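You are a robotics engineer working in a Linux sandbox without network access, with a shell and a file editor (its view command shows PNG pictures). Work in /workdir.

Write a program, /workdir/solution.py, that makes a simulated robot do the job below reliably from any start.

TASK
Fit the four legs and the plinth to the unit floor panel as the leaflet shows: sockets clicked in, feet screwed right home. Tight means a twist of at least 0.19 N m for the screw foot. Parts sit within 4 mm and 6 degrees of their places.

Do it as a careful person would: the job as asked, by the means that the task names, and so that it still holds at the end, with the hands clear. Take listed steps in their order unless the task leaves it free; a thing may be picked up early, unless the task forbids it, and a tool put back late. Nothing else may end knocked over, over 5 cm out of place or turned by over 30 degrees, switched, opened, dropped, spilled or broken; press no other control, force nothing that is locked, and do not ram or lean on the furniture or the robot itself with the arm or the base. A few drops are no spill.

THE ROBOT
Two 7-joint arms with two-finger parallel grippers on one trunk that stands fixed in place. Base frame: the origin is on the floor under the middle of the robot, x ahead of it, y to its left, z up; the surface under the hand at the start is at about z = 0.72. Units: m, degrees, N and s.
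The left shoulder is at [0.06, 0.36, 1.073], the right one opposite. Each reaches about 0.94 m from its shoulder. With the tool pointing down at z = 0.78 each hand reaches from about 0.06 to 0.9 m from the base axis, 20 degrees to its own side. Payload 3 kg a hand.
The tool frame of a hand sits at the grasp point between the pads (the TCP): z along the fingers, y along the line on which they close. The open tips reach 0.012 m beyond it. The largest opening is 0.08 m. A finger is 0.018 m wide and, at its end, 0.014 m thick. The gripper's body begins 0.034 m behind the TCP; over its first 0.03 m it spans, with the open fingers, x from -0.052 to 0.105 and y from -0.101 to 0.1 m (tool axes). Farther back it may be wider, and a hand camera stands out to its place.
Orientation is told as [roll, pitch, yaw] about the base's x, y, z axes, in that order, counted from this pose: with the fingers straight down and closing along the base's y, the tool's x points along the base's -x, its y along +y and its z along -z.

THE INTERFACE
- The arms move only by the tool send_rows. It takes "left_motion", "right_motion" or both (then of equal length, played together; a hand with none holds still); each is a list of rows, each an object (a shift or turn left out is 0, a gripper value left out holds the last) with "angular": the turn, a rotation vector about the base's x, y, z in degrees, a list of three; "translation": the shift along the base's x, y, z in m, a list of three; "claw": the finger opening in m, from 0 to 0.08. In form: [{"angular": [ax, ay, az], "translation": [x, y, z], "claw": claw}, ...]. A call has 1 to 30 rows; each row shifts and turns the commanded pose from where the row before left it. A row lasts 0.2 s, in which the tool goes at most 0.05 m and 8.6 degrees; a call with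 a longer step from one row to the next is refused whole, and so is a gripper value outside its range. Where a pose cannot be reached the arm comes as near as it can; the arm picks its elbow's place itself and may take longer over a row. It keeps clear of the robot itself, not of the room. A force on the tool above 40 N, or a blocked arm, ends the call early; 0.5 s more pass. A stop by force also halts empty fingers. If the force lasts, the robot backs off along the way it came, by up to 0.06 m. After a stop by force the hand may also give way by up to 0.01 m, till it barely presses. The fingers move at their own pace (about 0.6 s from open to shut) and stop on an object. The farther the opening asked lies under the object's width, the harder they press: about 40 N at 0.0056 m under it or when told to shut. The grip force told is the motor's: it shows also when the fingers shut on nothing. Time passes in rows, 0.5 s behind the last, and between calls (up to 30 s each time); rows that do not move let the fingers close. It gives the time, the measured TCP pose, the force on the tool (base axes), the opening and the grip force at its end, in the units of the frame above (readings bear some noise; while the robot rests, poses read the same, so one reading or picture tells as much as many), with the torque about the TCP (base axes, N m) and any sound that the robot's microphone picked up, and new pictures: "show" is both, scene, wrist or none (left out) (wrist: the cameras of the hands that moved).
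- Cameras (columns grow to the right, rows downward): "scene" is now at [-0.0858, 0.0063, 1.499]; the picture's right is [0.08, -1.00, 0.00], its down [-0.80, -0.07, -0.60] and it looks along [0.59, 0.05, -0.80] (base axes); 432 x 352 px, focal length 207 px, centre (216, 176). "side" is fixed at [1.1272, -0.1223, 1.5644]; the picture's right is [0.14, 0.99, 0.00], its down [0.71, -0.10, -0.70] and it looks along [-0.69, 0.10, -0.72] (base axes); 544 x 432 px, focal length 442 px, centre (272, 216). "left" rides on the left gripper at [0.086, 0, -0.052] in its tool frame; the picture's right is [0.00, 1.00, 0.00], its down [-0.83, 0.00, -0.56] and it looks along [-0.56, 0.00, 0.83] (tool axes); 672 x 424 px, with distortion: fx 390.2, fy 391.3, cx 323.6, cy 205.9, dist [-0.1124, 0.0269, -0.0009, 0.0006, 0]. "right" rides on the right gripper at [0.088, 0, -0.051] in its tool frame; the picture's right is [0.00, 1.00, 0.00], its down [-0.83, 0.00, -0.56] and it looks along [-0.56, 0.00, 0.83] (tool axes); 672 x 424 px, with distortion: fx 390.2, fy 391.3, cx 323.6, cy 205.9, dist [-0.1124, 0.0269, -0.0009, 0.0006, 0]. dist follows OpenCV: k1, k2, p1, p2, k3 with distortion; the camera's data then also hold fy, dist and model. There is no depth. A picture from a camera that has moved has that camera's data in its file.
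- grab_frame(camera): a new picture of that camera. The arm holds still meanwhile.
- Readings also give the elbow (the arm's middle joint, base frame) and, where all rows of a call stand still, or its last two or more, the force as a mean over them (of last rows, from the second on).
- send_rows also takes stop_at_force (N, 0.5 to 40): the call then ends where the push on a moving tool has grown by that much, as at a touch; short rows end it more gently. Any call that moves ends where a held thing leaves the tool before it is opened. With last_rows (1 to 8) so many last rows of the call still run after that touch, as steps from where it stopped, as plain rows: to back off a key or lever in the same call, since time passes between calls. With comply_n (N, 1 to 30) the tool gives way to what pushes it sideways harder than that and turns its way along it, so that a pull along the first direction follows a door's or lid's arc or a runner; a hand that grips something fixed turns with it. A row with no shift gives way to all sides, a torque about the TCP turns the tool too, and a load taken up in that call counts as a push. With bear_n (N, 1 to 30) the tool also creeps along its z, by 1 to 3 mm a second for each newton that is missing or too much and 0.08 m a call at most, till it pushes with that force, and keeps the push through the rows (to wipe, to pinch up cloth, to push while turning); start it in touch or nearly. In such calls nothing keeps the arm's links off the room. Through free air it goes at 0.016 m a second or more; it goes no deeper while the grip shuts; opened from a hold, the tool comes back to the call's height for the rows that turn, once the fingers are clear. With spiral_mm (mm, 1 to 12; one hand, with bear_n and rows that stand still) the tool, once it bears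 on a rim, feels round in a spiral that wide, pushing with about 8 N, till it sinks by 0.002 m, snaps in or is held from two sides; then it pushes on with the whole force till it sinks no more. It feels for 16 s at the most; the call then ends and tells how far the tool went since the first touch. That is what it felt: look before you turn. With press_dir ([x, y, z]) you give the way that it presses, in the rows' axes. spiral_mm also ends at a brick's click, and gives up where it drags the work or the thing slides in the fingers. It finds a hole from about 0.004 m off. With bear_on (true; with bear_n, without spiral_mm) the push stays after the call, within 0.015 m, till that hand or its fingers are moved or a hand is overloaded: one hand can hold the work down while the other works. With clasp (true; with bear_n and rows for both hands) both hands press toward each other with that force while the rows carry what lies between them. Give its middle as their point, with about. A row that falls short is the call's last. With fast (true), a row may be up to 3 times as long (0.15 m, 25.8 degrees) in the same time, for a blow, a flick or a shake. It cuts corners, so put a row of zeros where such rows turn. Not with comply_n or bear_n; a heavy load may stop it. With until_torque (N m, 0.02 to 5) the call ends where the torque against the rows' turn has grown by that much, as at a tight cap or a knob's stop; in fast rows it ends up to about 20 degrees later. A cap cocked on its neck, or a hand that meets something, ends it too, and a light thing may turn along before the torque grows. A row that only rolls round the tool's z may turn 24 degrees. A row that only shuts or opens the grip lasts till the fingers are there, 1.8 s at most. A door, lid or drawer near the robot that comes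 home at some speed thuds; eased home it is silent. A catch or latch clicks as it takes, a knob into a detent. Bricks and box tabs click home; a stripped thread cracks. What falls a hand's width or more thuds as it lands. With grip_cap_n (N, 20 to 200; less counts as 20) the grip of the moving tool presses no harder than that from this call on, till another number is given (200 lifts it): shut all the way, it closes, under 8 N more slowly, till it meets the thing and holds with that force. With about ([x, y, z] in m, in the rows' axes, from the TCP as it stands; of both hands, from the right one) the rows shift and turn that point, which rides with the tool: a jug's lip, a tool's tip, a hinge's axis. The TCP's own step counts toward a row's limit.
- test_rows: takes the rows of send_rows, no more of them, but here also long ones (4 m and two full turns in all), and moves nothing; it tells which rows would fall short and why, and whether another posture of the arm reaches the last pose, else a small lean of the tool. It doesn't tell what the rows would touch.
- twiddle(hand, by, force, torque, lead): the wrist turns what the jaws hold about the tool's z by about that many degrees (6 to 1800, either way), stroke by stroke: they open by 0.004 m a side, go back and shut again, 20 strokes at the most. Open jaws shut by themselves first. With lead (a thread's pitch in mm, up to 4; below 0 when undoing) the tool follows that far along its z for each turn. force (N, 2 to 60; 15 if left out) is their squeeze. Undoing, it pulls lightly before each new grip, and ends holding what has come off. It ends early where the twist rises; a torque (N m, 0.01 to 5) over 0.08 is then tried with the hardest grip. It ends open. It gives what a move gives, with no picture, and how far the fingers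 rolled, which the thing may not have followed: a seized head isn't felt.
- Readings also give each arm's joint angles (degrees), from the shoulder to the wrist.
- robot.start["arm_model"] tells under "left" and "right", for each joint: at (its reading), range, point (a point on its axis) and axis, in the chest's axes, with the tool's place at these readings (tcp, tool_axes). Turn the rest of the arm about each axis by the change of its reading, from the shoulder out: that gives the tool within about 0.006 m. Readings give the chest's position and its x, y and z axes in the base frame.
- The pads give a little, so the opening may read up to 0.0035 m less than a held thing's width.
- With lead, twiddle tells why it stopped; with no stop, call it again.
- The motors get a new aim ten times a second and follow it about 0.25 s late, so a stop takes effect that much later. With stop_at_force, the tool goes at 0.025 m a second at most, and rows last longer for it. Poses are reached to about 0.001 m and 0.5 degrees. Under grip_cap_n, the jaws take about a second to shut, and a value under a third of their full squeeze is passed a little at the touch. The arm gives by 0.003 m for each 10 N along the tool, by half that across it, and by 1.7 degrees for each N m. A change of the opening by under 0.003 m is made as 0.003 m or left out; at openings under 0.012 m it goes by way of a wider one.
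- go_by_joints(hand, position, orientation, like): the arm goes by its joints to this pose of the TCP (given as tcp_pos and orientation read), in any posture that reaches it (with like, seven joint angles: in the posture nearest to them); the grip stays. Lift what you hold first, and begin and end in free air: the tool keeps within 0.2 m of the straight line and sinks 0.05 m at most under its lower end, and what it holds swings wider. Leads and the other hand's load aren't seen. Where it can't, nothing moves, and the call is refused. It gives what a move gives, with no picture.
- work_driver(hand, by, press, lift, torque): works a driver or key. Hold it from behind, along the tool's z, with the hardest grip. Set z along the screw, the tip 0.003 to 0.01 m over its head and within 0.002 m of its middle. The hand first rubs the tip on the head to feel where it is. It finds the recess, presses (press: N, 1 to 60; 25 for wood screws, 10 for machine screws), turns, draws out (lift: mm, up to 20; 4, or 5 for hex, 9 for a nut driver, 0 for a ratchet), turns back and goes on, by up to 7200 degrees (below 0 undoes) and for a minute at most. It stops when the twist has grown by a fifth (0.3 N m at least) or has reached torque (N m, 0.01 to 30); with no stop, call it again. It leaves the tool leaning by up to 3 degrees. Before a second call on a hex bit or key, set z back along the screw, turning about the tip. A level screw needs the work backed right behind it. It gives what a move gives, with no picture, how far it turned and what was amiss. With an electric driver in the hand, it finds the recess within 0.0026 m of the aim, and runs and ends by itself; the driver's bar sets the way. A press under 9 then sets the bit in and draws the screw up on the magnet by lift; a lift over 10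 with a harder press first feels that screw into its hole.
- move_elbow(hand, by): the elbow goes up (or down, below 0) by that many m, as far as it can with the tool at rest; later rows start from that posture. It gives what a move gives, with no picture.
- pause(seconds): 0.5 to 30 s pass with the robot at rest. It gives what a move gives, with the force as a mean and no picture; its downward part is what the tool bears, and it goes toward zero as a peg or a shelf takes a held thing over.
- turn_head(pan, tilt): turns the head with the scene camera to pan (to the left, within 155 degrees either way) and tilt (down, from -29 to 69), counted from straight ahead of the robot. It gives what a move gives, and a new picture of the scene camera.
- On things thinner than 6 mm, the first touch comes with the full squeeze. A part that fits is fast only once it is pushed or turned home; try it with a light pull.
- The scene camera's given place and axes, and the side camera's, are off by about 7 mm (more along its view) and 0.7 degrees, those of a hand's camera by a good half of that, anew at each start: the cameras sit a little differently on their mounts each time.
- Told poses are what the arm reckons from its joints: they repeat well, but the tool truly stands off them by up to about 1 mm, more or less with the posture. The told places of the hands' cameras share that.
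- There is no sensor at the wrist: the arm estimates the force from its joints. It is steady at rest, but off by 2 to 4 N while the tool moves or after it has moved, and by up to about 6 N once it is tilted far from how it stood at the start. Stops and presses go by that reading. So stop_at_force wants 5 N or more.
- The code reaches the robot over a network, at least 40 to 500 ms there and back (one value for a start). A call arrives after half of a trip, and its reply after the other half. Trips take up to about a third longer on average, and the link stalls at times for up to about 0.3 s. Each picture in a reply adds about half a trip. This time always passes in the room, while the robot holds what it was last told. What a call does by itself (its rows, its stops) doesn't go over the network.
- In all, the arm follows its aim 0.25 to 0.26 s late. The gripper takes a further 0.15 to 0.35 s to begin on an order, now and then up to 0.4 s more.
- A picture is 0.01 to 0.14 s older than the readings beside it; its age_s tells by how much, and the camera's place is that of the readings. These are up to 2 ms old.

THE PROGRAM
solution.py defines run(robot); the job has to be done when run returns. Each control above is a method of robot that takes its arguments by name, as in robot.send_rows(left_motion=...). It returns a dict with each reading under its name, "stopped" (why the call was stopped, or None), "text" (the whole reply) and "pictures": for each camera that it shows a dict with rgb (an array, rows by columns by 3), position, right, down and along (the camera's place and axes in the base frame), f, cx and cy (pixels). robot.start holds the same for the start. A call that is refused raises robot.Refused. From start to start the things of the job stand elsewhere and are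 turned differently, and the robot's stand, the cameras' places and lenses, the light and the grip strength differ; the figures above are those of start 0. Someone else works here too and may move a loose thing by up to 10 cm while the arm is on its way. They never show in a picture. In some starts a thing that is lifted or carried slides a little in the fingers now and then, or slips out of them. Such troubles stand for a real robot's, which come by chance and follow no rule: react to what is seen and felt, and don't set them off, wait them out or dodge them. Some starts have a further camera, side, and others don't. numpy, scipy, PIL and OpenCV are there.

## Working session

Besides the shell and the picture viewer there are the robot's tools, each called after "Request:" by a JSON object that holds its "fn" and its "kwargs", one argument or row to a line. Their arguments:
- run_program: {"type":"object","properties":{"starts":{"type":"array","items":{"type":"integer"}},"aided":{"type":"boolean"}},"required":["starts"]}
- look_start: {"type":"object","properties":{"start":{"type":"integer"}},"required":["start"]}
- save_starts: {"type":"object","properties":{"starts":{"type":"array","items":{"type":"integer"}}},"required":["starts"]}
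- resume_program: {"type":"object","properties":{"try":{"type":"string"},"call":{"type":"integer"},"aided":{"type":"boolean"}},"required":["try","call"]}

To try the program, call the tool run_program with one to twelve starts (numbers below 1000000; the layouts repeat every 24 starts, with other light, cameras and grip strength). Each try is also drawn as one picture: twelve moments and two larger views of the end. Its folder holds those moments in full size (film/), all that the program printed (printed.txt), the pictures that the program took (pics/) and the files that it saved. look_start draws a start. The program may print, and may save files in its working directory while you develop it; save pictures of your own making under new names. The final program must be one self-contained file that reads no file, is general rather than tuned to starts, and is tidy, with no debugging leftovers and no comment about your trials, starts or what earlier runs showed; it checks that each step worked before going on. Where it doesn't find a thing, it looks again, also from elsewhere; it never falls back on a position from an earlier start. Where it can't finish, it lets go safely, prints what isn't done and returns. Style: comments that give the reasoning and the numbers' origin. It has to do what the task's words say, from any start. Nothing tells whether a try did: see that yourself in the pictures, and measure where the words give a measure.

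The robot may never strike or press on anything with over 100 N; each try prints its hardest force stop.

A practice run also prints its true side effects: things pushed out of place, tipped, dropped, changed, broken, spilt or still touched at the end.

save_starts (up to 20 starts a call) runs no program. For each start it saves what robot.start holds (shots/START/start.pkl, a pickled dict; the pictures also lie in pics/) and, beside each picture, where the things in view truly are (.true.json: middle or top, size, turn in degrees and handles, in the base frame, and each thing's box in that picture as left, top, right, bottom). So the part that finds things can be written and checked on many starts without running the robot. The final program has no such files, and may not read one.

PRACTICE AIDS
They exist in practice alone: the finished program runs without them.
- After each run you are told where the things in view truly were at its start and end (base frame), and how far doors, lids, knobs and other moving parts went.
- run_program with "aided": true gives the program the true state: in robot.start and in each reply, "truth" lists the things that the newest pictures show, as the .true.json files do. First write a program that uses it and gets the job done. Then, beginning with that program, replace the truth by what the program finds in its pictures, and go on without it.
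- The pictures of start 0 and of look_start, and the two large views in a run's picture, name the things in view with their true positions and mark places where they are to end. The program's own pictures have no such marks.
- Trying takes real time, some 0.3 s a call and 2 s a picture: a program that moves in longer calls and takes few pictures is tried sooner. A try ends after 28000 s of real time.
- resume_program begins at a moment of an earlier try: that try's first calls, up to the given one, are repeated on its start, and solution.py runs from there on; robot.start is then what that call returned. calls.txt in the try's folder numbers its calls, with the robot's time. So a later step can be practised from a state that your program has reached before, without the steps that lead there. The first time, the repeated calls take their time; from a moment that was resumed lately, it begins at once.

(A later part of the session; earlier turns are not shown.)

View /workdir/tmp/a.png

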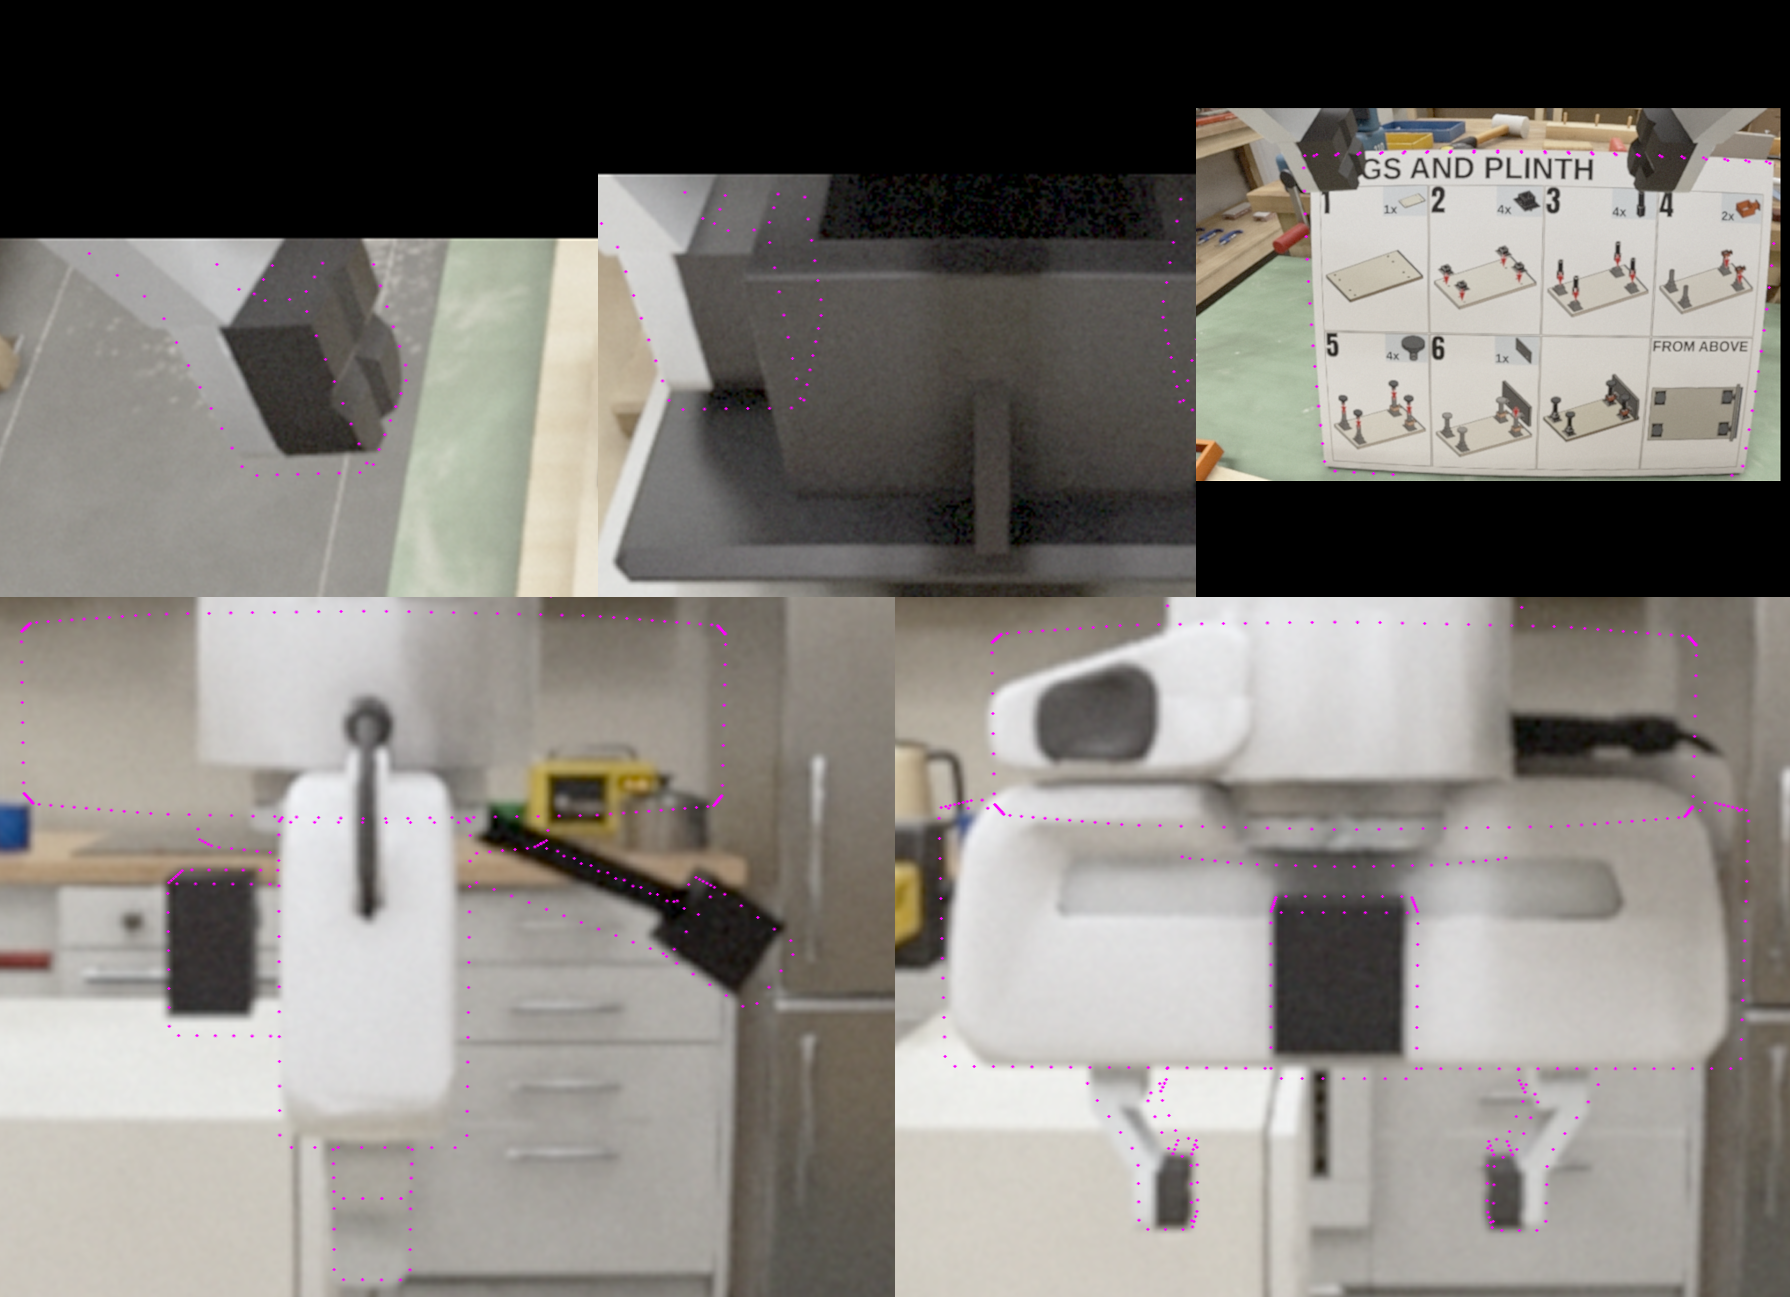

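```bash
cd /workdir; ls; ls dev tmp runs
```

```text
dev
pics
runs
shots
solution.py
start0
tmp
dev:
exp2.py
exp3.py
exp4.py
explib.py
p0_head.py
p1_solids.py
p2_view.py
p3_models.py
p5_kin.py

runs:
002_start1
004_start0
005_start0
006_start2
006_start5
006_start6
006_start7
007_start0
008_start6
009_start0
010_start0
011_start0

tmp:
a.png
b.png
cal0.py
cal007.pkl
d1.py
d2.py
d3.py
d4.py
d5.py
dims.py
gam.py
k1.py
ls.py
ls2.py
mont.py
truth.py
```

```bash
cd /workdir; cat dev/p0_head.py dev/p1_solids.py dev/p2_view.py
```

```text
"""Fit four legs and a plinth to a unit floor panel, in the leaflet's order.

The leaflet's steps: sockets into the panel's hole pairs, tubes into the
sockets, clips over the two front tubes, feet into the tubes, plinth down onto
the clips.

Every part is a small solid model.  The hand cameras are first calibrated on
the panel's holes; then parts are found, and measured again once in the hand,
by fitting their models to the pictures.  Grips are chosen by a search that
checks reach and clearance.  A part that lies the wrong way up, or out of reach
of the hand that has to fit it, is set down better or passed from hand to hand.

Lengths are in metres (models are written in mm), angles in degrees, and poses
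are 4 x 4 matrices.
"""
import itertools

import cv2
import numpy as np
from scipy import ndimage
from scipy.optimize import least_squares
from scipy.spatial.transform import Rotation

MM = 0.001
HANDS = ("left", "right")
X, Y, Z = np.eye(3)


class Setback(Exception):
    """A step did not come out as planned; the caller may look again and retry."""


# ------------------------------------------------------------------ poses

def shift(x=0.0, y=0.0, z=0.0):
    pose = np.eye(4)
    pose[:3, 3] = x, y, z
    return pose


def turn(axis, degrees=1.0):
    """A turn about the origin; with degrees left out, axis is a rotation vector."""
    pose = np.eye(4)
    pose[:3, :3] = Rotation.from_rotvec(np.multiply(axis, degrees), degrees=True).as_matrix()
    return pose


def inverse(pose):
    back = np.eye(4)
    back[:3, :3] = pose[:3, :3].T
    back[:3, 3] = -pose[:3, 3] @ pose[:3, :3]
    return back


def carry(pose, points):
    return np.asarray(points) @ pose[:3, :3].T + pose[:3, 3]


def at(point, pose):
    """The pose with its origin moved to the point."""
    moved = pose.copy()
    moved[:3, 3] = point
    return moved


def twist(pose, step, centre):
    """The pose shifted by step[:3] and turned by step[3:] (radians) about centre."""
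    return shift(*(centre + step[:3])) @ turn(np.degrees(step[3:])) @ shift(*-centre) @ pose


def turn_between(a, b):
    """The rotation vector, in degrees, that takes pose a's axes to pose b's."""
    return Rotation.from_matrix(b[:3, :3] @ a[:3, :3].T).as_rotvec(degrees=True)


def gap(a, b):
    """How far two poses are apart: (metres, degrees)."""
    cosine = (np.sum(a[:3, :3] * b[:3, :3]) - 1) / 2
    return np.linalg.norm(a[:3, 3] - b[:3, 3]), np.degrees(np.arccos(np.clip(cosine, -1, 1)))


def unit(vectors):
    return vectors / np.maximum(np.linalg.norm(vectors, axis=-1, keepdims=True), 1e-12)


def angle(a, b):
    return np.degrees(np.arccos(np.clip(unit(a) @ unit(b), -1, 1)))


def tool_axes(roll=0.0, pitch=0.0, yaw=0.0):
    """The tool's axes for the robot's roll, pitch and yaw (all 0: fingers down)."""
    return turn(Z, yaw) @ turn(Y, pitch) @ turn(X, roll) @ np.diag([-1.0, 1.0, -1.0, 1.0])


# ----------------------------------------------------------------- solids

class Solid:
    """A convex solid between two matching outlines, which are given in mm."""

    def __init__(self, lower, upper):
        self.lower, self.upper = np.array(lower) * MM, np.array(upper) * MM
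        self.corners = np.vstack([self.lower, self.upper])
        self.centre = self.corners.mean(0)
        self.radius = np.linalg.norm(self.corners - self.centre, axis=1).max()
        sides = np.cross(np.roll(self.lower, -1, 0) - self.lower, self.upper - self.lower)
        ends = [np.cross(o[1] - o[0], o[2] - o[0]) for o in (self.lower, self.upper)]
        normals = unit(np.vstack([sides, ends]))
        on_face = np.vstack([self.lower, self.lower[0], self.upper[0]])
        self.normals = normals * np.sign(np.sum(normals * (on_face - self.centre), 1))[:, None]
        self.offsets = np.sum(self.normals * on_face, 1)

    def distance(self, points):
        """A lower bound of each point's distance from the solid; negative inside."""
        return (points @ self.normals.T - self.offsets).max(-1)

    def hides(self, points, eye):
        """Whether the solid stands between each point and the eye."""
        height = points @ self.normals.T - self.offsets
        rate = (eye - points) @ self.normals.T
        crossing = -height / np.where(np.abs(rate) < 1e-12, 1e-12, rate)
        enters = np.where(rate < 0, crossing, 0).max(1)
        leaves = np.where(rate >= 0, crossing, 1).min(1)
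        return (leaves - enters) * np.linalg.norm(eye - points, axis=1) > 0.3 * MM

    def edges(self):
        """Each edge as (start, end, one face's normal, the other's)."""
        count = len(self.lower)
        for i in range(count):
            j = (i + 1) % count
            yield self.lower[i], self.lower[j], self.normals[i], self.normals[-2]
            yield self.upper[i], self.upper[j], self.normals[i], self.normals[-1]
            yield self.lower[j], self.upper[j], self.normals[i], self.normals[j]


def box(x0, x1, y0, y1, z0, z1):
    outline = [(x0, y0), (x1, y0), (x1, y1), (x0, y1)]
    return Solid([(x, y, z0) for x, y in outline], [(x, y, z1) for x, y in outline])


def circle(radius, z, x=0.0, y=0.0, sides=24):
    around = np.arange(sides) * 2 * np.pi / sides
    return np.c_[x + radius * np.cos(around), y + radius * np.sin(around), np.full(sides, z)]


def cylinder(radius, z0, z1, x=0.0, y=0.0, sides=24):
    return Solid(circle(radius, z0, x, y, sides), circle(radius, z1, x, y, sides))


def collar(outer, inner, z0, z1):
    """A square ring as four walls; outer and inner are half widths."""
    return [box(-outer, outer, inner, outer, z0, z1), box(-outer, outer, -outer, -inner, z0, z1),
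            box(inner, outer, -outer, outer, z0, z1), box(-outer, -inner, -outer, outer, z0, z1)]


def plate(outline, axis, low, high):
    """An outline, drawn in the two other axes, drawn out along the given one."""
    return Solid(np.insert(np.array(outline, float), axis, low, 1),
                 np.insert(np.array(outline, float), axis, high, 1))


class Shape:
    """A union of solids, with points along its edges for fitting to pictures.

    bores are (radius, z, x, y) of round holes that open upward: only their rims are modelled.
    """

    def __init__(self, solids, bores=(), spacing=2.5 * MM):
        self.solids = solids
        self.corners = np.vstack([solid.corners for solid in solids])
        self.centre = (self.corners.min(0) + self.corners.max(0)) / 2
        self.radius = np.linalg.norm(self.corners - self.centre, axis=1).max()
        rows = []
        for start, end, one, other in itertools.chain(*(solid.edges() for solid in solids)):
            count = max(1, round(np.linalg.norm(end - start) / spacing))
            rows += [(start + (end - start) * (k + 0.5) / count, unit(end - start), one, other)
                     for k in range(count)]
        rows = np.array(rows)
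        rows = rows[self._on_true_edge(rows)]
        # The facets that stand for a round face (under 40 degrees) show only as its outline.
        sharp = np.sum(rows[:, 2] * rows[:, 3], 1) < np.cos(np.radians(40))
        rims = [(point * MM, np.cross(Z, unit(point - (x, y, z))), Z, Z)
                for radius, z, x, y in bores for point in circle(radius, z, x, y)]
        rows = np.concatenate([rows, np.reshape(rims, (-1, 4, 3))])
        self.points, self.tangents, self.one, self.other = rows.transpose(1, 0, 2)
        self.sharp = np.r_[sharp, np.ones(len(rims), bool)]

    def _on_true_edge(self, rows):
        """Drops seams between solids: around those, half or all of a small circle is filled."""
        around = np.radians(np.arange(3.75, 360, 7.5))[:, None, None]
        probes = rows[:, 0] + 0.2 * MM * (np.cos(around) * rows[:, 2]
                                          + np.sin(around) * np.cross(rows[:, 1], rows[:, 2]))
        filled = (self.distance(probes) < 0).mean(0)
        return (filled != 0.5) & (filled < 1)

    def distance(self, points):
        return np.min([solid.distance(points) for solid in self.solids], 0)

    def hides(self, points, eye):
        hidden = np.zeros(len(points), bool)
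        for solid in self.solids:
            hidden |= solid.hides(points, eye)
        return hidden


# --------------------------------------------------------------- pictures

class View:
    """One picture with its camera.  mount is the calibrated correction of the told pose."""

    def __init__(self, picture, mount=np.eye(4)):
        self.rgb = np.ascontiguousarray(picture["rgb"])
        self.height, self.width = self.rgb.shape[:2]
        self.focal = np.array([picture["f"], picture.get("fy", picture["f"])])
        self.middle = np.array([picture["cx"], picture["cy"]])
        self.lens = np.array(picture.get("dist", np.zeros(5)), float)
        self.told = shift(*picture["position"])
        axes = np.transpose([picture["right"], picture["down"], picture["along"]])
        self.told[:3, :3] = Rotation.from_matrix(axes).as_matrix()
        self.pose = self.told @ mount
        self.colours = self.rgb.astype(np.float32)

    @property
    def eye(self):
        return self.pose[:3, 3]

    def project(self, points, pose=None):
        """Pixels of points in the base frame; points off to the side land off the picture."""
        pose = self.pose if pose is None else pose
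        local = (points - pose[:3, 3]) @ pose[:3, :3]
        flat = np.clip(local[..., :2] / np.maximum(local[..., 2:], 1e-3), -1.6, 1.6)
        x, y = flat[..., 0], flat[..., 1]
        k1, k2, p1, p2, k3 = self.lens
        r2 = x * x + y * y
        gain = 1 + r2 * (k1 + r2 * (k2 + r2 * k3))
        bent = np.stack([x * gain + 2 * p1 * x * y + p2 * (r2 + 2 * x * x),
                         y * gain + 2 * p2 * x * y + p1 * (r2 + 2 * y * y)], -1)
        return bent * self.focal + self.middle

    def on_plane(self, pixels, z):
        """Where the pixels' rays meet the level plane at height z."""
        bent = (np.reshape(pixels, (-1, 1, 2)) - self.middle) / self.focal
        flat = cv2.undistortPoints(bent, np.eye(3), self.lens).reshape(-1, 2)
        rays = np.c_[flat, np.ones(len(flat))] @ self.pose[:3, :3].T
        return self.eye + rays * ((z - self.eye[2]) / rays[:, 2])[:, None]

    def shows(self, pixels, border=2):
        return np.all((pixels >= border) & (pixels <= (self.width - 1 - border, self.height - 1 - border)), -1)

    def draw(self, shape, pose):
        """The shape's silhouette as a mask."""
        mask = np.zeros((self.height, self.width), np.uint8)
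        for solid in shape.solids:
            pixels = np.round(self.project(carry(pose, solid.corners)) * 16).astype(np.int32)
            cv2.fillConvexPoly(mask, cv2.convexHull(pixels), 1, shift=4)
        return mask


def sample(image, pixels):
    """The image's values at sub-pixel places, given as an array of rows by columns by 2."""
    return cv2.remap(image, pixels.astype(np.float32), None, cv2.INTER_LINEAR, borderMode=cv2.BORDER_REPLICATE)
```

```bash
cd /workdir; cat dev/p3_models.py dev/p5_kin.py
```

```text
# ----------------------------------------------------------------- models
# All figures are mm, measured on the parts themselves.  A part's frame has z
# up as it is fitted, and its origin under its middle.  The bench frame is the
# panel's: origin in the middle of its top, the front (blue) edge toward -y.

def socket_shape():
    solids = [box(-37.7, 37.7, -27.7, 27.7, 12.5, 16.7)] + collar(19.9, 14.5, 16.7, 41)
    for side in (-1, 1):
        solids.append(cylinder(4.4, 0.5, 12.5, x=26 * side, sides=12))
        solids.append(plate([(19.9 * side, 16.7), (27.4 * side, 16.7), (19.9 * side, 31)], 0, -1.5, 1.5))
    return Shape(solids)


def plinth_shape():
    """The board, with a slotted channel on its +y face for each clip's tab."""
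    solids = [box(-148, 148, -8, 8, 0, 138)]
    for x in (-82, 82):
        solids.append(box(x - 17.2, x + 17.2, 8, 11.2, 29, 52))
        for side in (-1, 1):
            solids.append(box(x + 13.8 * side, x + 17.2 * side, 8, 19, 29, 52))
            solids.append(box(x + 5.9 * side, x + 17.2 * side, 16.2, 19, 29, 52))
    return Shape(solids, spacing=4 * MM)


SHAPES = {
    "socket": socket_shape(),
    "tube": Shape([box(-13.8, 13.8, -13.8, 13.8, 0, 45), cylinder(13.5, 45, 112)], [(10.6, 112, 0, 0)]),
    "clip": Shape(collar(18.8, 14.4, 0, 20) + [box(18.8, 35, -4.4, 4.4, 1.3, 18.7),
                                               box(35, 37.7, -12.7, 12.7, 1.2, 18.8)]),
    "foot": Shape([cylinder(8.9, 0.6, 28), cylinder(16.5, 28, 39.4), cylinder(27.7, 39.4, 50, sides=32)]),
    "plinth": plinth_shape(),
}
# Turns of a part about its own frame after which it looks and fits the same.
SYMMETRIES = {
    "socket": [turn(Z, a) for a in (0, 180)],
    "tube": [turn(Z, a) for a in range(0, 360, 90)],
    "clip": [np.eye(4), shift(z=20 * MM) @ turn(X, 180)],
    "foot": [turn(Z, a) for a in range(0, 360, 30)],
    "plinth": [np.eye(4)],
}
COUNTS = {"socket": 4, "tube": 4, "clip": 2, "foot": 4, "plinth": 1}

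# The legs, far ones first so that the arms never reach over finished work; the front pair leads.
LEGS = [shift(x * MM, y * MM) for y in (-155, 185) for x in (82, -82)]
HOLES = np.vstack([carry(leg, [(-26 * MM, 0, 0), (26 * MM, 0, 0)]) for leg in LEGS])
# Where the parts belong.  A socket's flange lies on the panel, a tube stands on the flange,
# a clip lies on the socket's collar, a foot's hub on the tube, and the plinth on the panel.
PLACES = {
    "socket": [leg @ shift(z=-12 * MM) for leg in LEGS],
    "tube": [leg @ shift(z=5 * MM) for leg in LEGS],
    "clip": [leg @ shift(z=29 * MM) @ turn(Z, -90) for leg in LEGS[:2]],
    "foot": [leg @ shift(z=89 * MM) for leg in LEGS],
    "plinth": [shift(y=-205.2 * MM)],
}
# The slots of the racks beside the panel: the first places to look.
SLOTS = {
    "socket": [shift(x * MM, y * MM, -16 * MM) for x in (-95, 15) for y in (295, 390)],
    "tube": [shift(x * MM, -285 * MM, -18 * MM) for x in (-90, -15, 60, 135)],
    "clip": [],
    "foot": [shift(x * MM, -362 * MM, -16 * MM) for x in (-115, -33, 49, 131)],
    "plinth": [shift(15 * MM, -444.5 * MM, -18 * MM)],
}
PANEL_TOP = 0.753   # the table's 0.72 m, the jig's board and the panel; the calibration refines it
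TABLE = -33 * MM    # the table top in the bench frame


def jig_shape():
    """The table, the board with its three racks, the panel, and the stops of panel and plinth."""
    solids = [box(-215, 900, -800, 512, -70, -33), box(-165, 175, -470, 450, -33, -18),
              box(-132, 132, -230, 230, -18, 0), box(-140, 60, 260, 425, -18, -4),
              box(-113, 158, -308, -262, -18, -6), box(-137, 155, -382, -342, -18, 12)]
    for sx, sy in itertools.product((-1, 1), repeat=2):
        solids += [box(132 * sx, 145 * sx, 186 * sy, 227 * sy, -18, -9),
                   box(100 * sx, 132 * sx, 230 * sy, 243 * sy, -18, -9),
                   box(15 + 110 * sx, 15 + 133 * sx, -444 + 9 * sy, -444 + 23 * sy, -18, 2)]
    return Shape(solids, spacing=0.1)


JIG = jig_shape()
PANEL_HOLES = Shape([box(-132, 132, -230, 230, -18, 0)], [(5, 0, x, y) for x, y, _ in HOLES / MM], spacing=0.02)
# The leaflet leans on a stand; the origin is the middle of its lower edge.
LEAFLET = Shape([plate([(0, 0), (193, 0), (145, 265), (140, 265)], 1, -210, 210)], spacing=0.02)


def finger_solids(opening):
    """Both fingers in the tool frame: the pad, and the shank that bends outward behind it."""
    solids = []
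    for side in (-1, 1):
        for outline in ([(0, -8), (14, -8), (14, 12), (0, 12)], [(5, -8), (14, -8), (26, -25), (12, -25)],
                        [(8, -25), (27, -25), (27, -35), (8, -35)]):
            solids.append(plate([(side * (opening / MM / 2 + y), z) for y, z in outline], 0, -9, 9))
    return solids


# The rest of the hand in the tool frame: body, counterweight, camera, its stalk, and the last link.
HAND_SOLIDS = [box(-19, 19, -102, 102, -100, -34), box(-52, -19, -17, 17, -78, -39),
               plate([(98, -45), (76, -59), (88, -77), (110, -62)], 1, -14, 14),
               plate([(20, -80), (84, -56), (88, -68), (20, -97)], 1, -7, 7),
               cylinder(46, -230, -88, sides=12), cylinder(92, -142, -100, sides=12)]


# ------------------------------------------------------------- kinematics

def spin(axis, radians, vectors):
    """The vectors turned about one axis, each by its own angle."""
    along = (vectors @ axis)[..., None] * axis
    return (along + np.cos(radians)[..., None] * (vectors - along)
            + np.sin(radians)[..., None] * np.cross(axis, vectors))


def swing(axis, start, end):
    """The angle about the axis that takes start to end."""
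    return np.arctan2(np.cross(start, end) @ axis, np.sum(start * end, -1) - (start @ axis) * (end @ axis))


def two_swings(outer, inner, start, end):
    """Both pairs of angles that take start to end, about inner and then about outer.

    The two axes meet at a right angle.  The pairs lie along a new first axis; NaN where there is none.
    """
    a, b = end @ outer, start @ inner
    rest = np.sum(start * start, -1) - a * a - b * b
    across = np.multiply.outer([1, -1], np.sqrt(np.where(rest > -1e-9, np.abs(rest), np.nan)))
    between = a[..., None] * outer + b[..., None] * inner + across[..., None] * np.cross(outer, inner)
    return swing(outer, between, end), swing(inner, start, between)


class Kinematics:
    """One arm, from the robot's own model of its joints.

    Joints 1 to 3 meet at the shoulder and joints 5 and 6 at the wrist, so for a
    chosen joint 7 the six others follow in closed form.
    """

    def __init__(self, start, hand):
        model = start["arm_model"][hand]
        chest = shift(*start["chest position"])
        chest[:3, :3] = np.transpose(start["chest axes"])
        self.zero = np.array(model["at"], float)
        self.low, self.high = np.transpose(model["range"])
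        self.points = carry(chest, model["point"])
        self.axes = unit(np.array(model["axis"]) @ chest[:3, :3].T)
        self.tool = shift(*model["tcp"])
        self.tool[:3, :3] = Rotation.from_matrix(np.transpose(model["tool_axes"])).as_matrix()
        self.tool = chest @ self.tool
        self.shoulder, self.elbow, self.wrist = self.points[[1, 3, 5]]

    def link(self, joints, count=7):
        """How the link behind the first count joints has moved from the model's posture."""
        moved = np.eye(4)
        for point, axis, change in list(zip(self.points, self.axes, joints - self.zero))[:count]:
            step = turn(axis, change)
            moved = moved @ at(point - step[:3, :3] @ point, step)
        return moved

    def tool_pose(self, joints):
        return self.link(joints) @ self.tool

    def forearm(self, joints):
        """Points along the forearm, from the elbow to the wrist."""
        return np.linspace(*carry(self.link(joints, 4), [self.elbow, self.wrist]), 7)

    def postures(self, pose, margin=4.0):
        """Joint angles, one row each, that reach the pose with margin degrees left at every joint."""
        w = self.axes
        last = np.radians(np.arange(self.low[6], self.high[6], 3.0) - self.zero[6])
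        motion = pose @ inverse(self.tool)
        # The shoulder as the wrist sees it, which joints 1 to 3 do not change.
        seen = spin(w[6], last, carry(inverse(motion), self.shoulder) - self.points[6]) + self.points[6] - self.wrist
        upper, lower = self.shoulder - self.elbow, self.wrist - self.elbow
        a, b = np.linalg.norm(upper), np.linalg.norm(lower)
        cosine = (a * a + b * b - np.sum(seen * seen, 1)) / (2 * a * b)
        last, seen, cosine = (v[np.abs(cosine) < 1] for v in (last, seen, cosine))
        opening = swing(w[3], upper, lower)
        bend = np.sign(opening) * np.arccos(cosine) - opening
        fifth, sixth = two_swings(w[4], w[5], seen, spin(w[3], -bend, upper) - lower)

        def by_shoulder(vector):
            for axis, radians in ((w[3], bend), (w[4], fifth), (w[5], sixth), (w[6], last)):
                vector = spin(axis, -radians, vector)
            return vector @ motion[:3, :3].T

        first, second = two_swings(w[0], w[1], w[2], by_shoulder(w[2]))
        third = swing(w[2], w[1], spin(w[1], -second, spin(w[0], -first, by_shoulder(w[1]))))
        changes = np.stack(np.broadcast_arrays(first, second, third, bend, fifth, sixth, last), -1)
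        joints = (np.degrees(changes).reshape(-1, 7) + self.zero - self.low) % 360 + self.low
        return joints[np.all((joints > self.low + margin) & (joints < self.high - margin), 1)]
```

```bash
cd /workdir; cat tmp/dims.py tmp/cal0.py tmp/truth.py tmp/ls2.py; cat dev/explib.py
```

```text
import sys,pickle,glob
sys.path.insert(0,'/workdir/tmp')
for f in('p0_head','p1_solids','p2_view'): exec(open(f'/workdir/dev/{f}.py').read())
import cal0,truth
np.set_printoptions(precision=2,suppress=True,linewidth=160)
def calib(D,s):
    P=truth.panel(s); obs=[]; q0=np.array([0.056,0.108,-0.155,0.185])
    for hi,h in enumerate(('left','right')):
        for f in sorted(glob.glob(D+f'/cal_{h}*.pkl')):
            pic=pickle.load(open(f,'rb'))['pic']; H=cal0.holes(pic); U=cal0.proj(pic,cal0.layout(q0)+P)
            for k,u in enumerate(U):
                if not len(H): continue
                d=np.linalg.norm(H[:,:2]-u,axis=1)
                if d.min()<22: obs.append((hi,pic,k,H[d.argmin()]))
    def res(v):
        Xs=cal0.layout(q0)@Rotation.from_rotvec([0,0,v[3]]).as_matrix().T+P+v[:3]
        return np.concatenate([cal0.proj(pic,Xs[k:k+1],v[4+6*hi:10+6*hi])[0]-u[:2] for hi,pic,k,u in obs])
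    r=least_squares(res,np.zeros(16),loss='soft_l1',f_scale=0.5,x_scale=0.001); v=r.x
    return shift(*(P+v[:3]))@turn(Z,np.degrees(v[3])),{h:shift(*v[4+6*i:7+6*i])@turn(np.degrees(v[7+6*i:10+6*i])) for i,h in enumerate(HANDS)},np.sqrt((r.fun**2).mean())
def vis(shape,pose,v,occ=()):
    eye=carry(inverse(pose),v.eye); d=eye-shape.points
    a=np.sum(d*shape.one,1)>0;b=np.sum(d*shape.other,1)>0
    idx=np.nonzero((a!=b)|(a&b&shape.sharp))[0]
    idx=idx[~shape.hides(shape.points[idx]+unit(d[idx])*0.3*MM,eye)]
    W=carry(pose,shape.points[idx])
    for sh,po in occ: 
        k=~sh.hides(carry(inverse(po),W),carry(inverse(po),v.eye)); idx=idx[k];W=W[k]
    u=v.project(W); t=unit(v.project(W+shape.tangents[idx]@pose[:3,:3].T*MM)-u); k=v.shows(u,6)
    return W[k],u[k],np.c_[-t[k,1],t[k,0]]
def meas(v,u,n,L):
    s=np.arange(-L-1,L+1.01,0.5); t=np.c_[n[:,1],-n[:,0]]
    pr=sum(sample(v.colours,u[:,None]+s[None,:,None]*n[:,None]+k*t[:,None]) for k in(-1.5,0,1.5))/3
    g=np.linalg.norm(pr[:,2:]-pr[:,:-2],axis=2); s=s[1:-1]
    i=np.argmax(g[:,1:-1]*np.exp(-0.5*(s[1:-1]/L)**2),1)+1; r=np.arange(len(u))
    a,b,c=g[r,i-1],g[r,i],g[r,i+1]; ok=(b>=a)&(b>=c)&(b>4)
    return s[i]+0.25*(a-c)/np.minimum(a-2*b+c,-1e-6),np.minimum(b/25,1)*ok
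def refine(shape,pose,views,Ls,occ=()):
    for L in Ls:
        A=[];B=[];Wt=[];c=carry(pose,shape.centre)
        for v in views:
            W,u,n=vis(shape,pose,v,occ)
            if not len(W): continue
            e,w=meas(v,u,n,L)
            G=np.stack([np.sum((v.project(W+a*1e-4)-u)*n,1)/1e-4 for a in(X,Y,Z)],1)
            A.append(np.c_[G,np.cross(W-c,G)]);B.append(e);Wt.append(w)
        A=np.vstack(A);B=np.concatenate(B);Wt=np.concatenate(Wt);x=np.zeros(6)
        for _ in range(5):
            w=Wt/(1+((B-A@x)/(L/3))**2); x=np.linalg.solve(A.T@(A*w[:,None])+np.diag([1e5]*3+[100]*3),A.T@(w*B))
        pose=twist(pose,x,c)
    return pose,np.sum(Wt*np.exp(-0.5*(B/0.6)**2))/len(B)
def overlay(items,name,half=90,sc=2.5,cols=4,gam=0.6):
    ims=[]
    for shape,pose,v,occ in items:
        c=v.project(carry(pose,shape.centre)) if not hasattr(v,'look') else v.project(np.array(v.look)); M=np.array([[-sc,0,sc*(c[0]+half)],[0,-sc,sc*(c[1]+half)]])
        im=cv2.warpAffine(((v.rgb[...,::-1]/255.)**gam*255).astype(np.uint8),M,(int(2*half*sc),)*2,flags=cv2.INTER_CUBIC)
        for p in vis(shape,pose,v,occ)[1]: cv2.circle(im,tuple(np.round((M@[*p,1])*16).astype(int)),14,(255,0,255),-1,cv2.LINE_AA,4)
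        ims.append(im)
    while len(ims)%cols: ims.append(ims[0]*0)
    cv2.imwrite(name,np.vstack([np.hstack(ims[i:i+cols]) for i in range(0,len(ims),cols)]))
def load(D,pat,mount): return [View(pickle.load(open(f,'rb'))['pic'],mount) for f in sorted(glob.glob(f'{D}/{pat}.pkl'))]
def scan(make,q,sets,rounds=2,keys=None,span=1.2):
    for _ in range(rounds):
        for k in keys or q:
            vals=q[k]+np.linspace(-span,span,13); sc=[]
            for val in vals:
                sh=make({**q,k:val}); sc.append(sum(refine(sh,s[0],s[1],[2,2],s[2])[1] for s in sets))
            q[k]=round(float(vals[np.argmax(ndimage.gaussian_filter1d(sc,0.8,mode='nearest'))]),2)
            for s in sets: s[0]=refine(make(q),s[0],s[1],[3,2],s[2])[0]
    return q
import pickle,glob,sys,cv2,numpy as np
from scipy.spatial.transform import Rotation as Rot
from scipy.optimize import least_squares
np.set_printoptions(precision=4,suppress=True,linewidth=160)
def cam(pic):
    R=np.array([pic['right'],pic['down'],pic['along']]).T
    u,_,vt=np.linalg.svd(R); return u@vt,np.array(pic['position'])
def proj(pic,X,corr=np.zeros(6)):
    R,p=cam(pic); p=p+R@corr[:3]; R=R@Rot.from_rotvec(corr[3:]).as_matrix()
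    c=(X-p)@R; x=c[:,0]/c[:,2]; y=c[:,1]/c[:,2]; k1,k2,p1,p2,k3=pic['dist']; r2=x*x+y*y; g=1+k1*r2+k2*r2*r2
    return np.c_[pic['f']*(x*g+2*p1*x*y+p2*(r2+2*x*x))+pic['cx'],pic['fy']*(y*g+p1*(r2+2*y*y)+2*p2*x*y)+pic['cy']]
def holes(pic):
    g=pic['rgb'][...,2].astype(np.float32)
    bg=cv2.morphologyEx(cv2.GaussianBlur(g,(0,0),1),cv2.MORPH_CLOSE,np.ones((31,31),np.uint8))
    d=1-g/np.maximum(bg,1)
    n,lab,st,ce=cv2.connectedComponentsWithStats(((d>0.3)&(bg>110)).astype(np.uint8))
    out=[]
    for i in range(1,n):
        x,y,w,h,a=st[i]
        if a<25 or a>600 or a<0.6*w*h or max(w,h)>2*min(w,h) or x<3 or y<3 or x+w>669 or y+h>421: continue
        m=cv2.dilate((lab==i).astype(np.uint8),np.ones((5,5),np.uint8))>0
        wt=np.clip((d-0.15)/0.3,0,1)*m; ys,xs=np.nonzero(m); ww=wt[ys,xs]
        out.append([(xs*ww).sum()/ww.sum(),(ys*ww).sum()/ww.sum(),ww.sum()])
    return np.array(out)
def layout(q):
    a,b,yf,yr=q
    return np.array([[sx*x,y,0] for y in(yf,yr) for sx in(-1,1) for x in(a,b)])
if __name__=='__main__':
  for s in (2,5,6,7):
    D=f'runs/006_start{s}'; obs=[]
    import truth; P=truth.panel(s)
    q0=np.array([0.062,0.108,-0.168,0.19])
    for hi,h in enumerate(('left','right')):
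        for f in sorted(glob.glob(D+f'/cal_{h}*.pkl')):
            pic=pickle.load(open(f,'rb'))['pic']; H=holes(pic); U=proj(pic,layout(q0)+P)
            for k,u in enumerate(U):
                if not len(H): continue
                d=np.linalg.norm(H[:,:2]-u,axis=1)
                if d.min()<22: obs.append((hi,pic,k,H[d.argmin()],f[-10:]))
    def res(v):
        X=layout(v[:4])@Rot.from_rotvec([0,0,v[7]]).as_matrix().T+P+v[4:7]
        r=[proj(pic,X[k:k+1],v[8+6*hi:14+6*hi])[0]-u[:2] for hi,pic,k,u,_ in obs]
        return np.r_[np.concatenate(r),(v[2]+v[3]-0.022)*0,v[8:11]/0.01,v[14:17]/0.01,v[11:14]/0.02,v[17:20]/0.02,v[5]/0.01]
    r=least_squares(res,np.r_[q0,np.zeros(16)],loss='soft_l1',f_scale=0.5,x_scale=0.001)
    v=r.x; e=r.fun[:2*len(obs)].reshape(-1,2)
    print(s,len(obs),'layout',v[:4]*1000,'dP',v[4:7]*1000,np.degrees(v[7]).round(2),'rms',np.sqrt((e**2).mean()).round(2))
    for hi in(0,1): print('  cam',v[8+6*hi:11+6*hi]*1000,np.degrees(v[11+6*hi:14+6*hi]))
    if s==2:
        for nm in sorted(set(o[4] for o in obs)): 
            ee=e[[o[4]==nm for o in obs]]; print(nm,len(ee),ee.mean(0).round(2),ee.std(0).round(2))
    dia=[2*np.sqrt(u[2]/np.pi/abs((lambda w:w[2]/np.linalg.norm(w))(layout(v[:4])[k]+P-pic['position'])))*np.linalg.norm(layout(v[:4])[k]+P-pic['position'])/pic['f'] for hi,pic,k,u,_ in obs]; print('  dia',np.median(dia))
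import json,glob,numpy as np
def truth(s):
    th={}
    for f in glob.glob(f'/workdir/shots/{s%24}/pics/*.true.json'):
        for t in json.load(open(f))['things']: th[(t['name'],tuple(t['centre']))]=t
    return list(th.values())
def panel(s):
    T=truth(s); p=[t for t in T if 'panel' in t['name']]
    if p: return np.array(p[0]['centre'])+[0,0,0.009]
    P=np.array([t for t in T if t['name']=='plinth board'][0]['centre'])+[-0.015,0.4385,0]; P[2]=0.753; return P
import json,glob,pickle
import numpy as np
for s in range(24):
    th={}
    for f in glob.glob(f'shots/{s}/pics/*.true.json'):
        for t in json.load(open(f))['things']:
            th[(t['name'],tuple(t['centre']))]=t
    d=pickle.load(open(f'shots/{s}/start.pkl','rb'))
    pl=[t for t in th.values() if t['name']=='plinth board'][0]
    P=np.array(pl['centre'])+[-0.015,0.4385,0]
    out=[]
    for k in sorted(th):
        t=th[k]
        if t['name'] in('unit floor panel','plinth board'): continue
        if t['yaw']==-90 and t['tilt']==0 and t['name']!='plinth clip' and abs(t['centre'][2]-0.76)>0.001: continue
        c=np.array(t['centre'])
        out.append('%s(%d,%d,%d;%d,%d)'%(t['name'].split()[-1][:4],*np.round(1000*(c-P)[:2]),round(1000*c[2]),t['yaw'],t['tilt']))
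    print(s,'side' in d['pictures'],len(th),np.round(P[:2],3),pl['yaw'],' '.join(out))
import numpy as np, pickle, cv2
from scipy.spatial.transform import Rotation as Rot
R0=np.diag([-1.,1,-1])
def rpy(r,p,y): return Rot.from_euler('xyz',[r,p,y],degrees=True).as_matrix()@R0
CAMP=np.array([0.087,0,-0.052]); CAMA=np.array([-0.562,0,0.827])
class Bot:
    def __init__(s,robot):
        s.r=robot; s.last=robot.start; s.n=0
        s.cmd={h:s.pose(h) for h in('left','right')}
    def pose(s,h):
        return np.array(s.last[h+'_tcp_pos'],float), rpy(*s.last[h+'_orientation'])
    def move(s,h,p=None,R=None,claw=None,step=0.045,astep=8,**kw):
        p0,Ra=s.cmd[h]
        p=p0 if p is None else np.array(p,float); R=Ra if R is None else R
        rv=Rot.from_matrix(R@Ra.T).as_rotvec(degrees=True)
        n=max(1,int(np.ceil(max(np.linalg.norm(p-p0)/step,np.linalg.norm(rv)/astep))))
        row={'translation':list((p-p0)/n),'angular':list(rv/n)}
        if claw is not None: row['claw']=claw
        k=n
        while k>0:
            m=min(k,30);k-=m
            s.last=s.r.send_rows(**{h+'_motion':[row]*m},**kw)
            if s.last['stopped']: print('STOP',s.last['stopped']);break
        s.cmd[h]=(p,R)
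        q,Q=s.pose(h)
        if s.last['stopped'] or np.linalg.norm(q-p)>0.004:
            print('off',np.round(q-p,4)); s.cmd[h]=(q,Q)
        return s.last
    def look(s,h,t,d,R,name=None):
        p=np.array(t)-R@(CAMP+CAMA*d)
        s.move(h,p,R)
        return s.snap(h,name)
    def snap(s,h,name=None):
        r=s.r.grab_frame(camera=h); pic=r['pictures'][h]
        name=name or 'v%03d'%s.n; s.n+=1
        pickle.dump({'pic':pic,'truth':r.get('truth'),'tcp':s.last.get(h+'_tcp_pos'),'ori':s.last.get(h+'_orientation')},open(name+'.pkl','wb'))
        cv2.imwrite(name+'.png',pic['rgb'][::-1,::-1,::-1])
        return r
```

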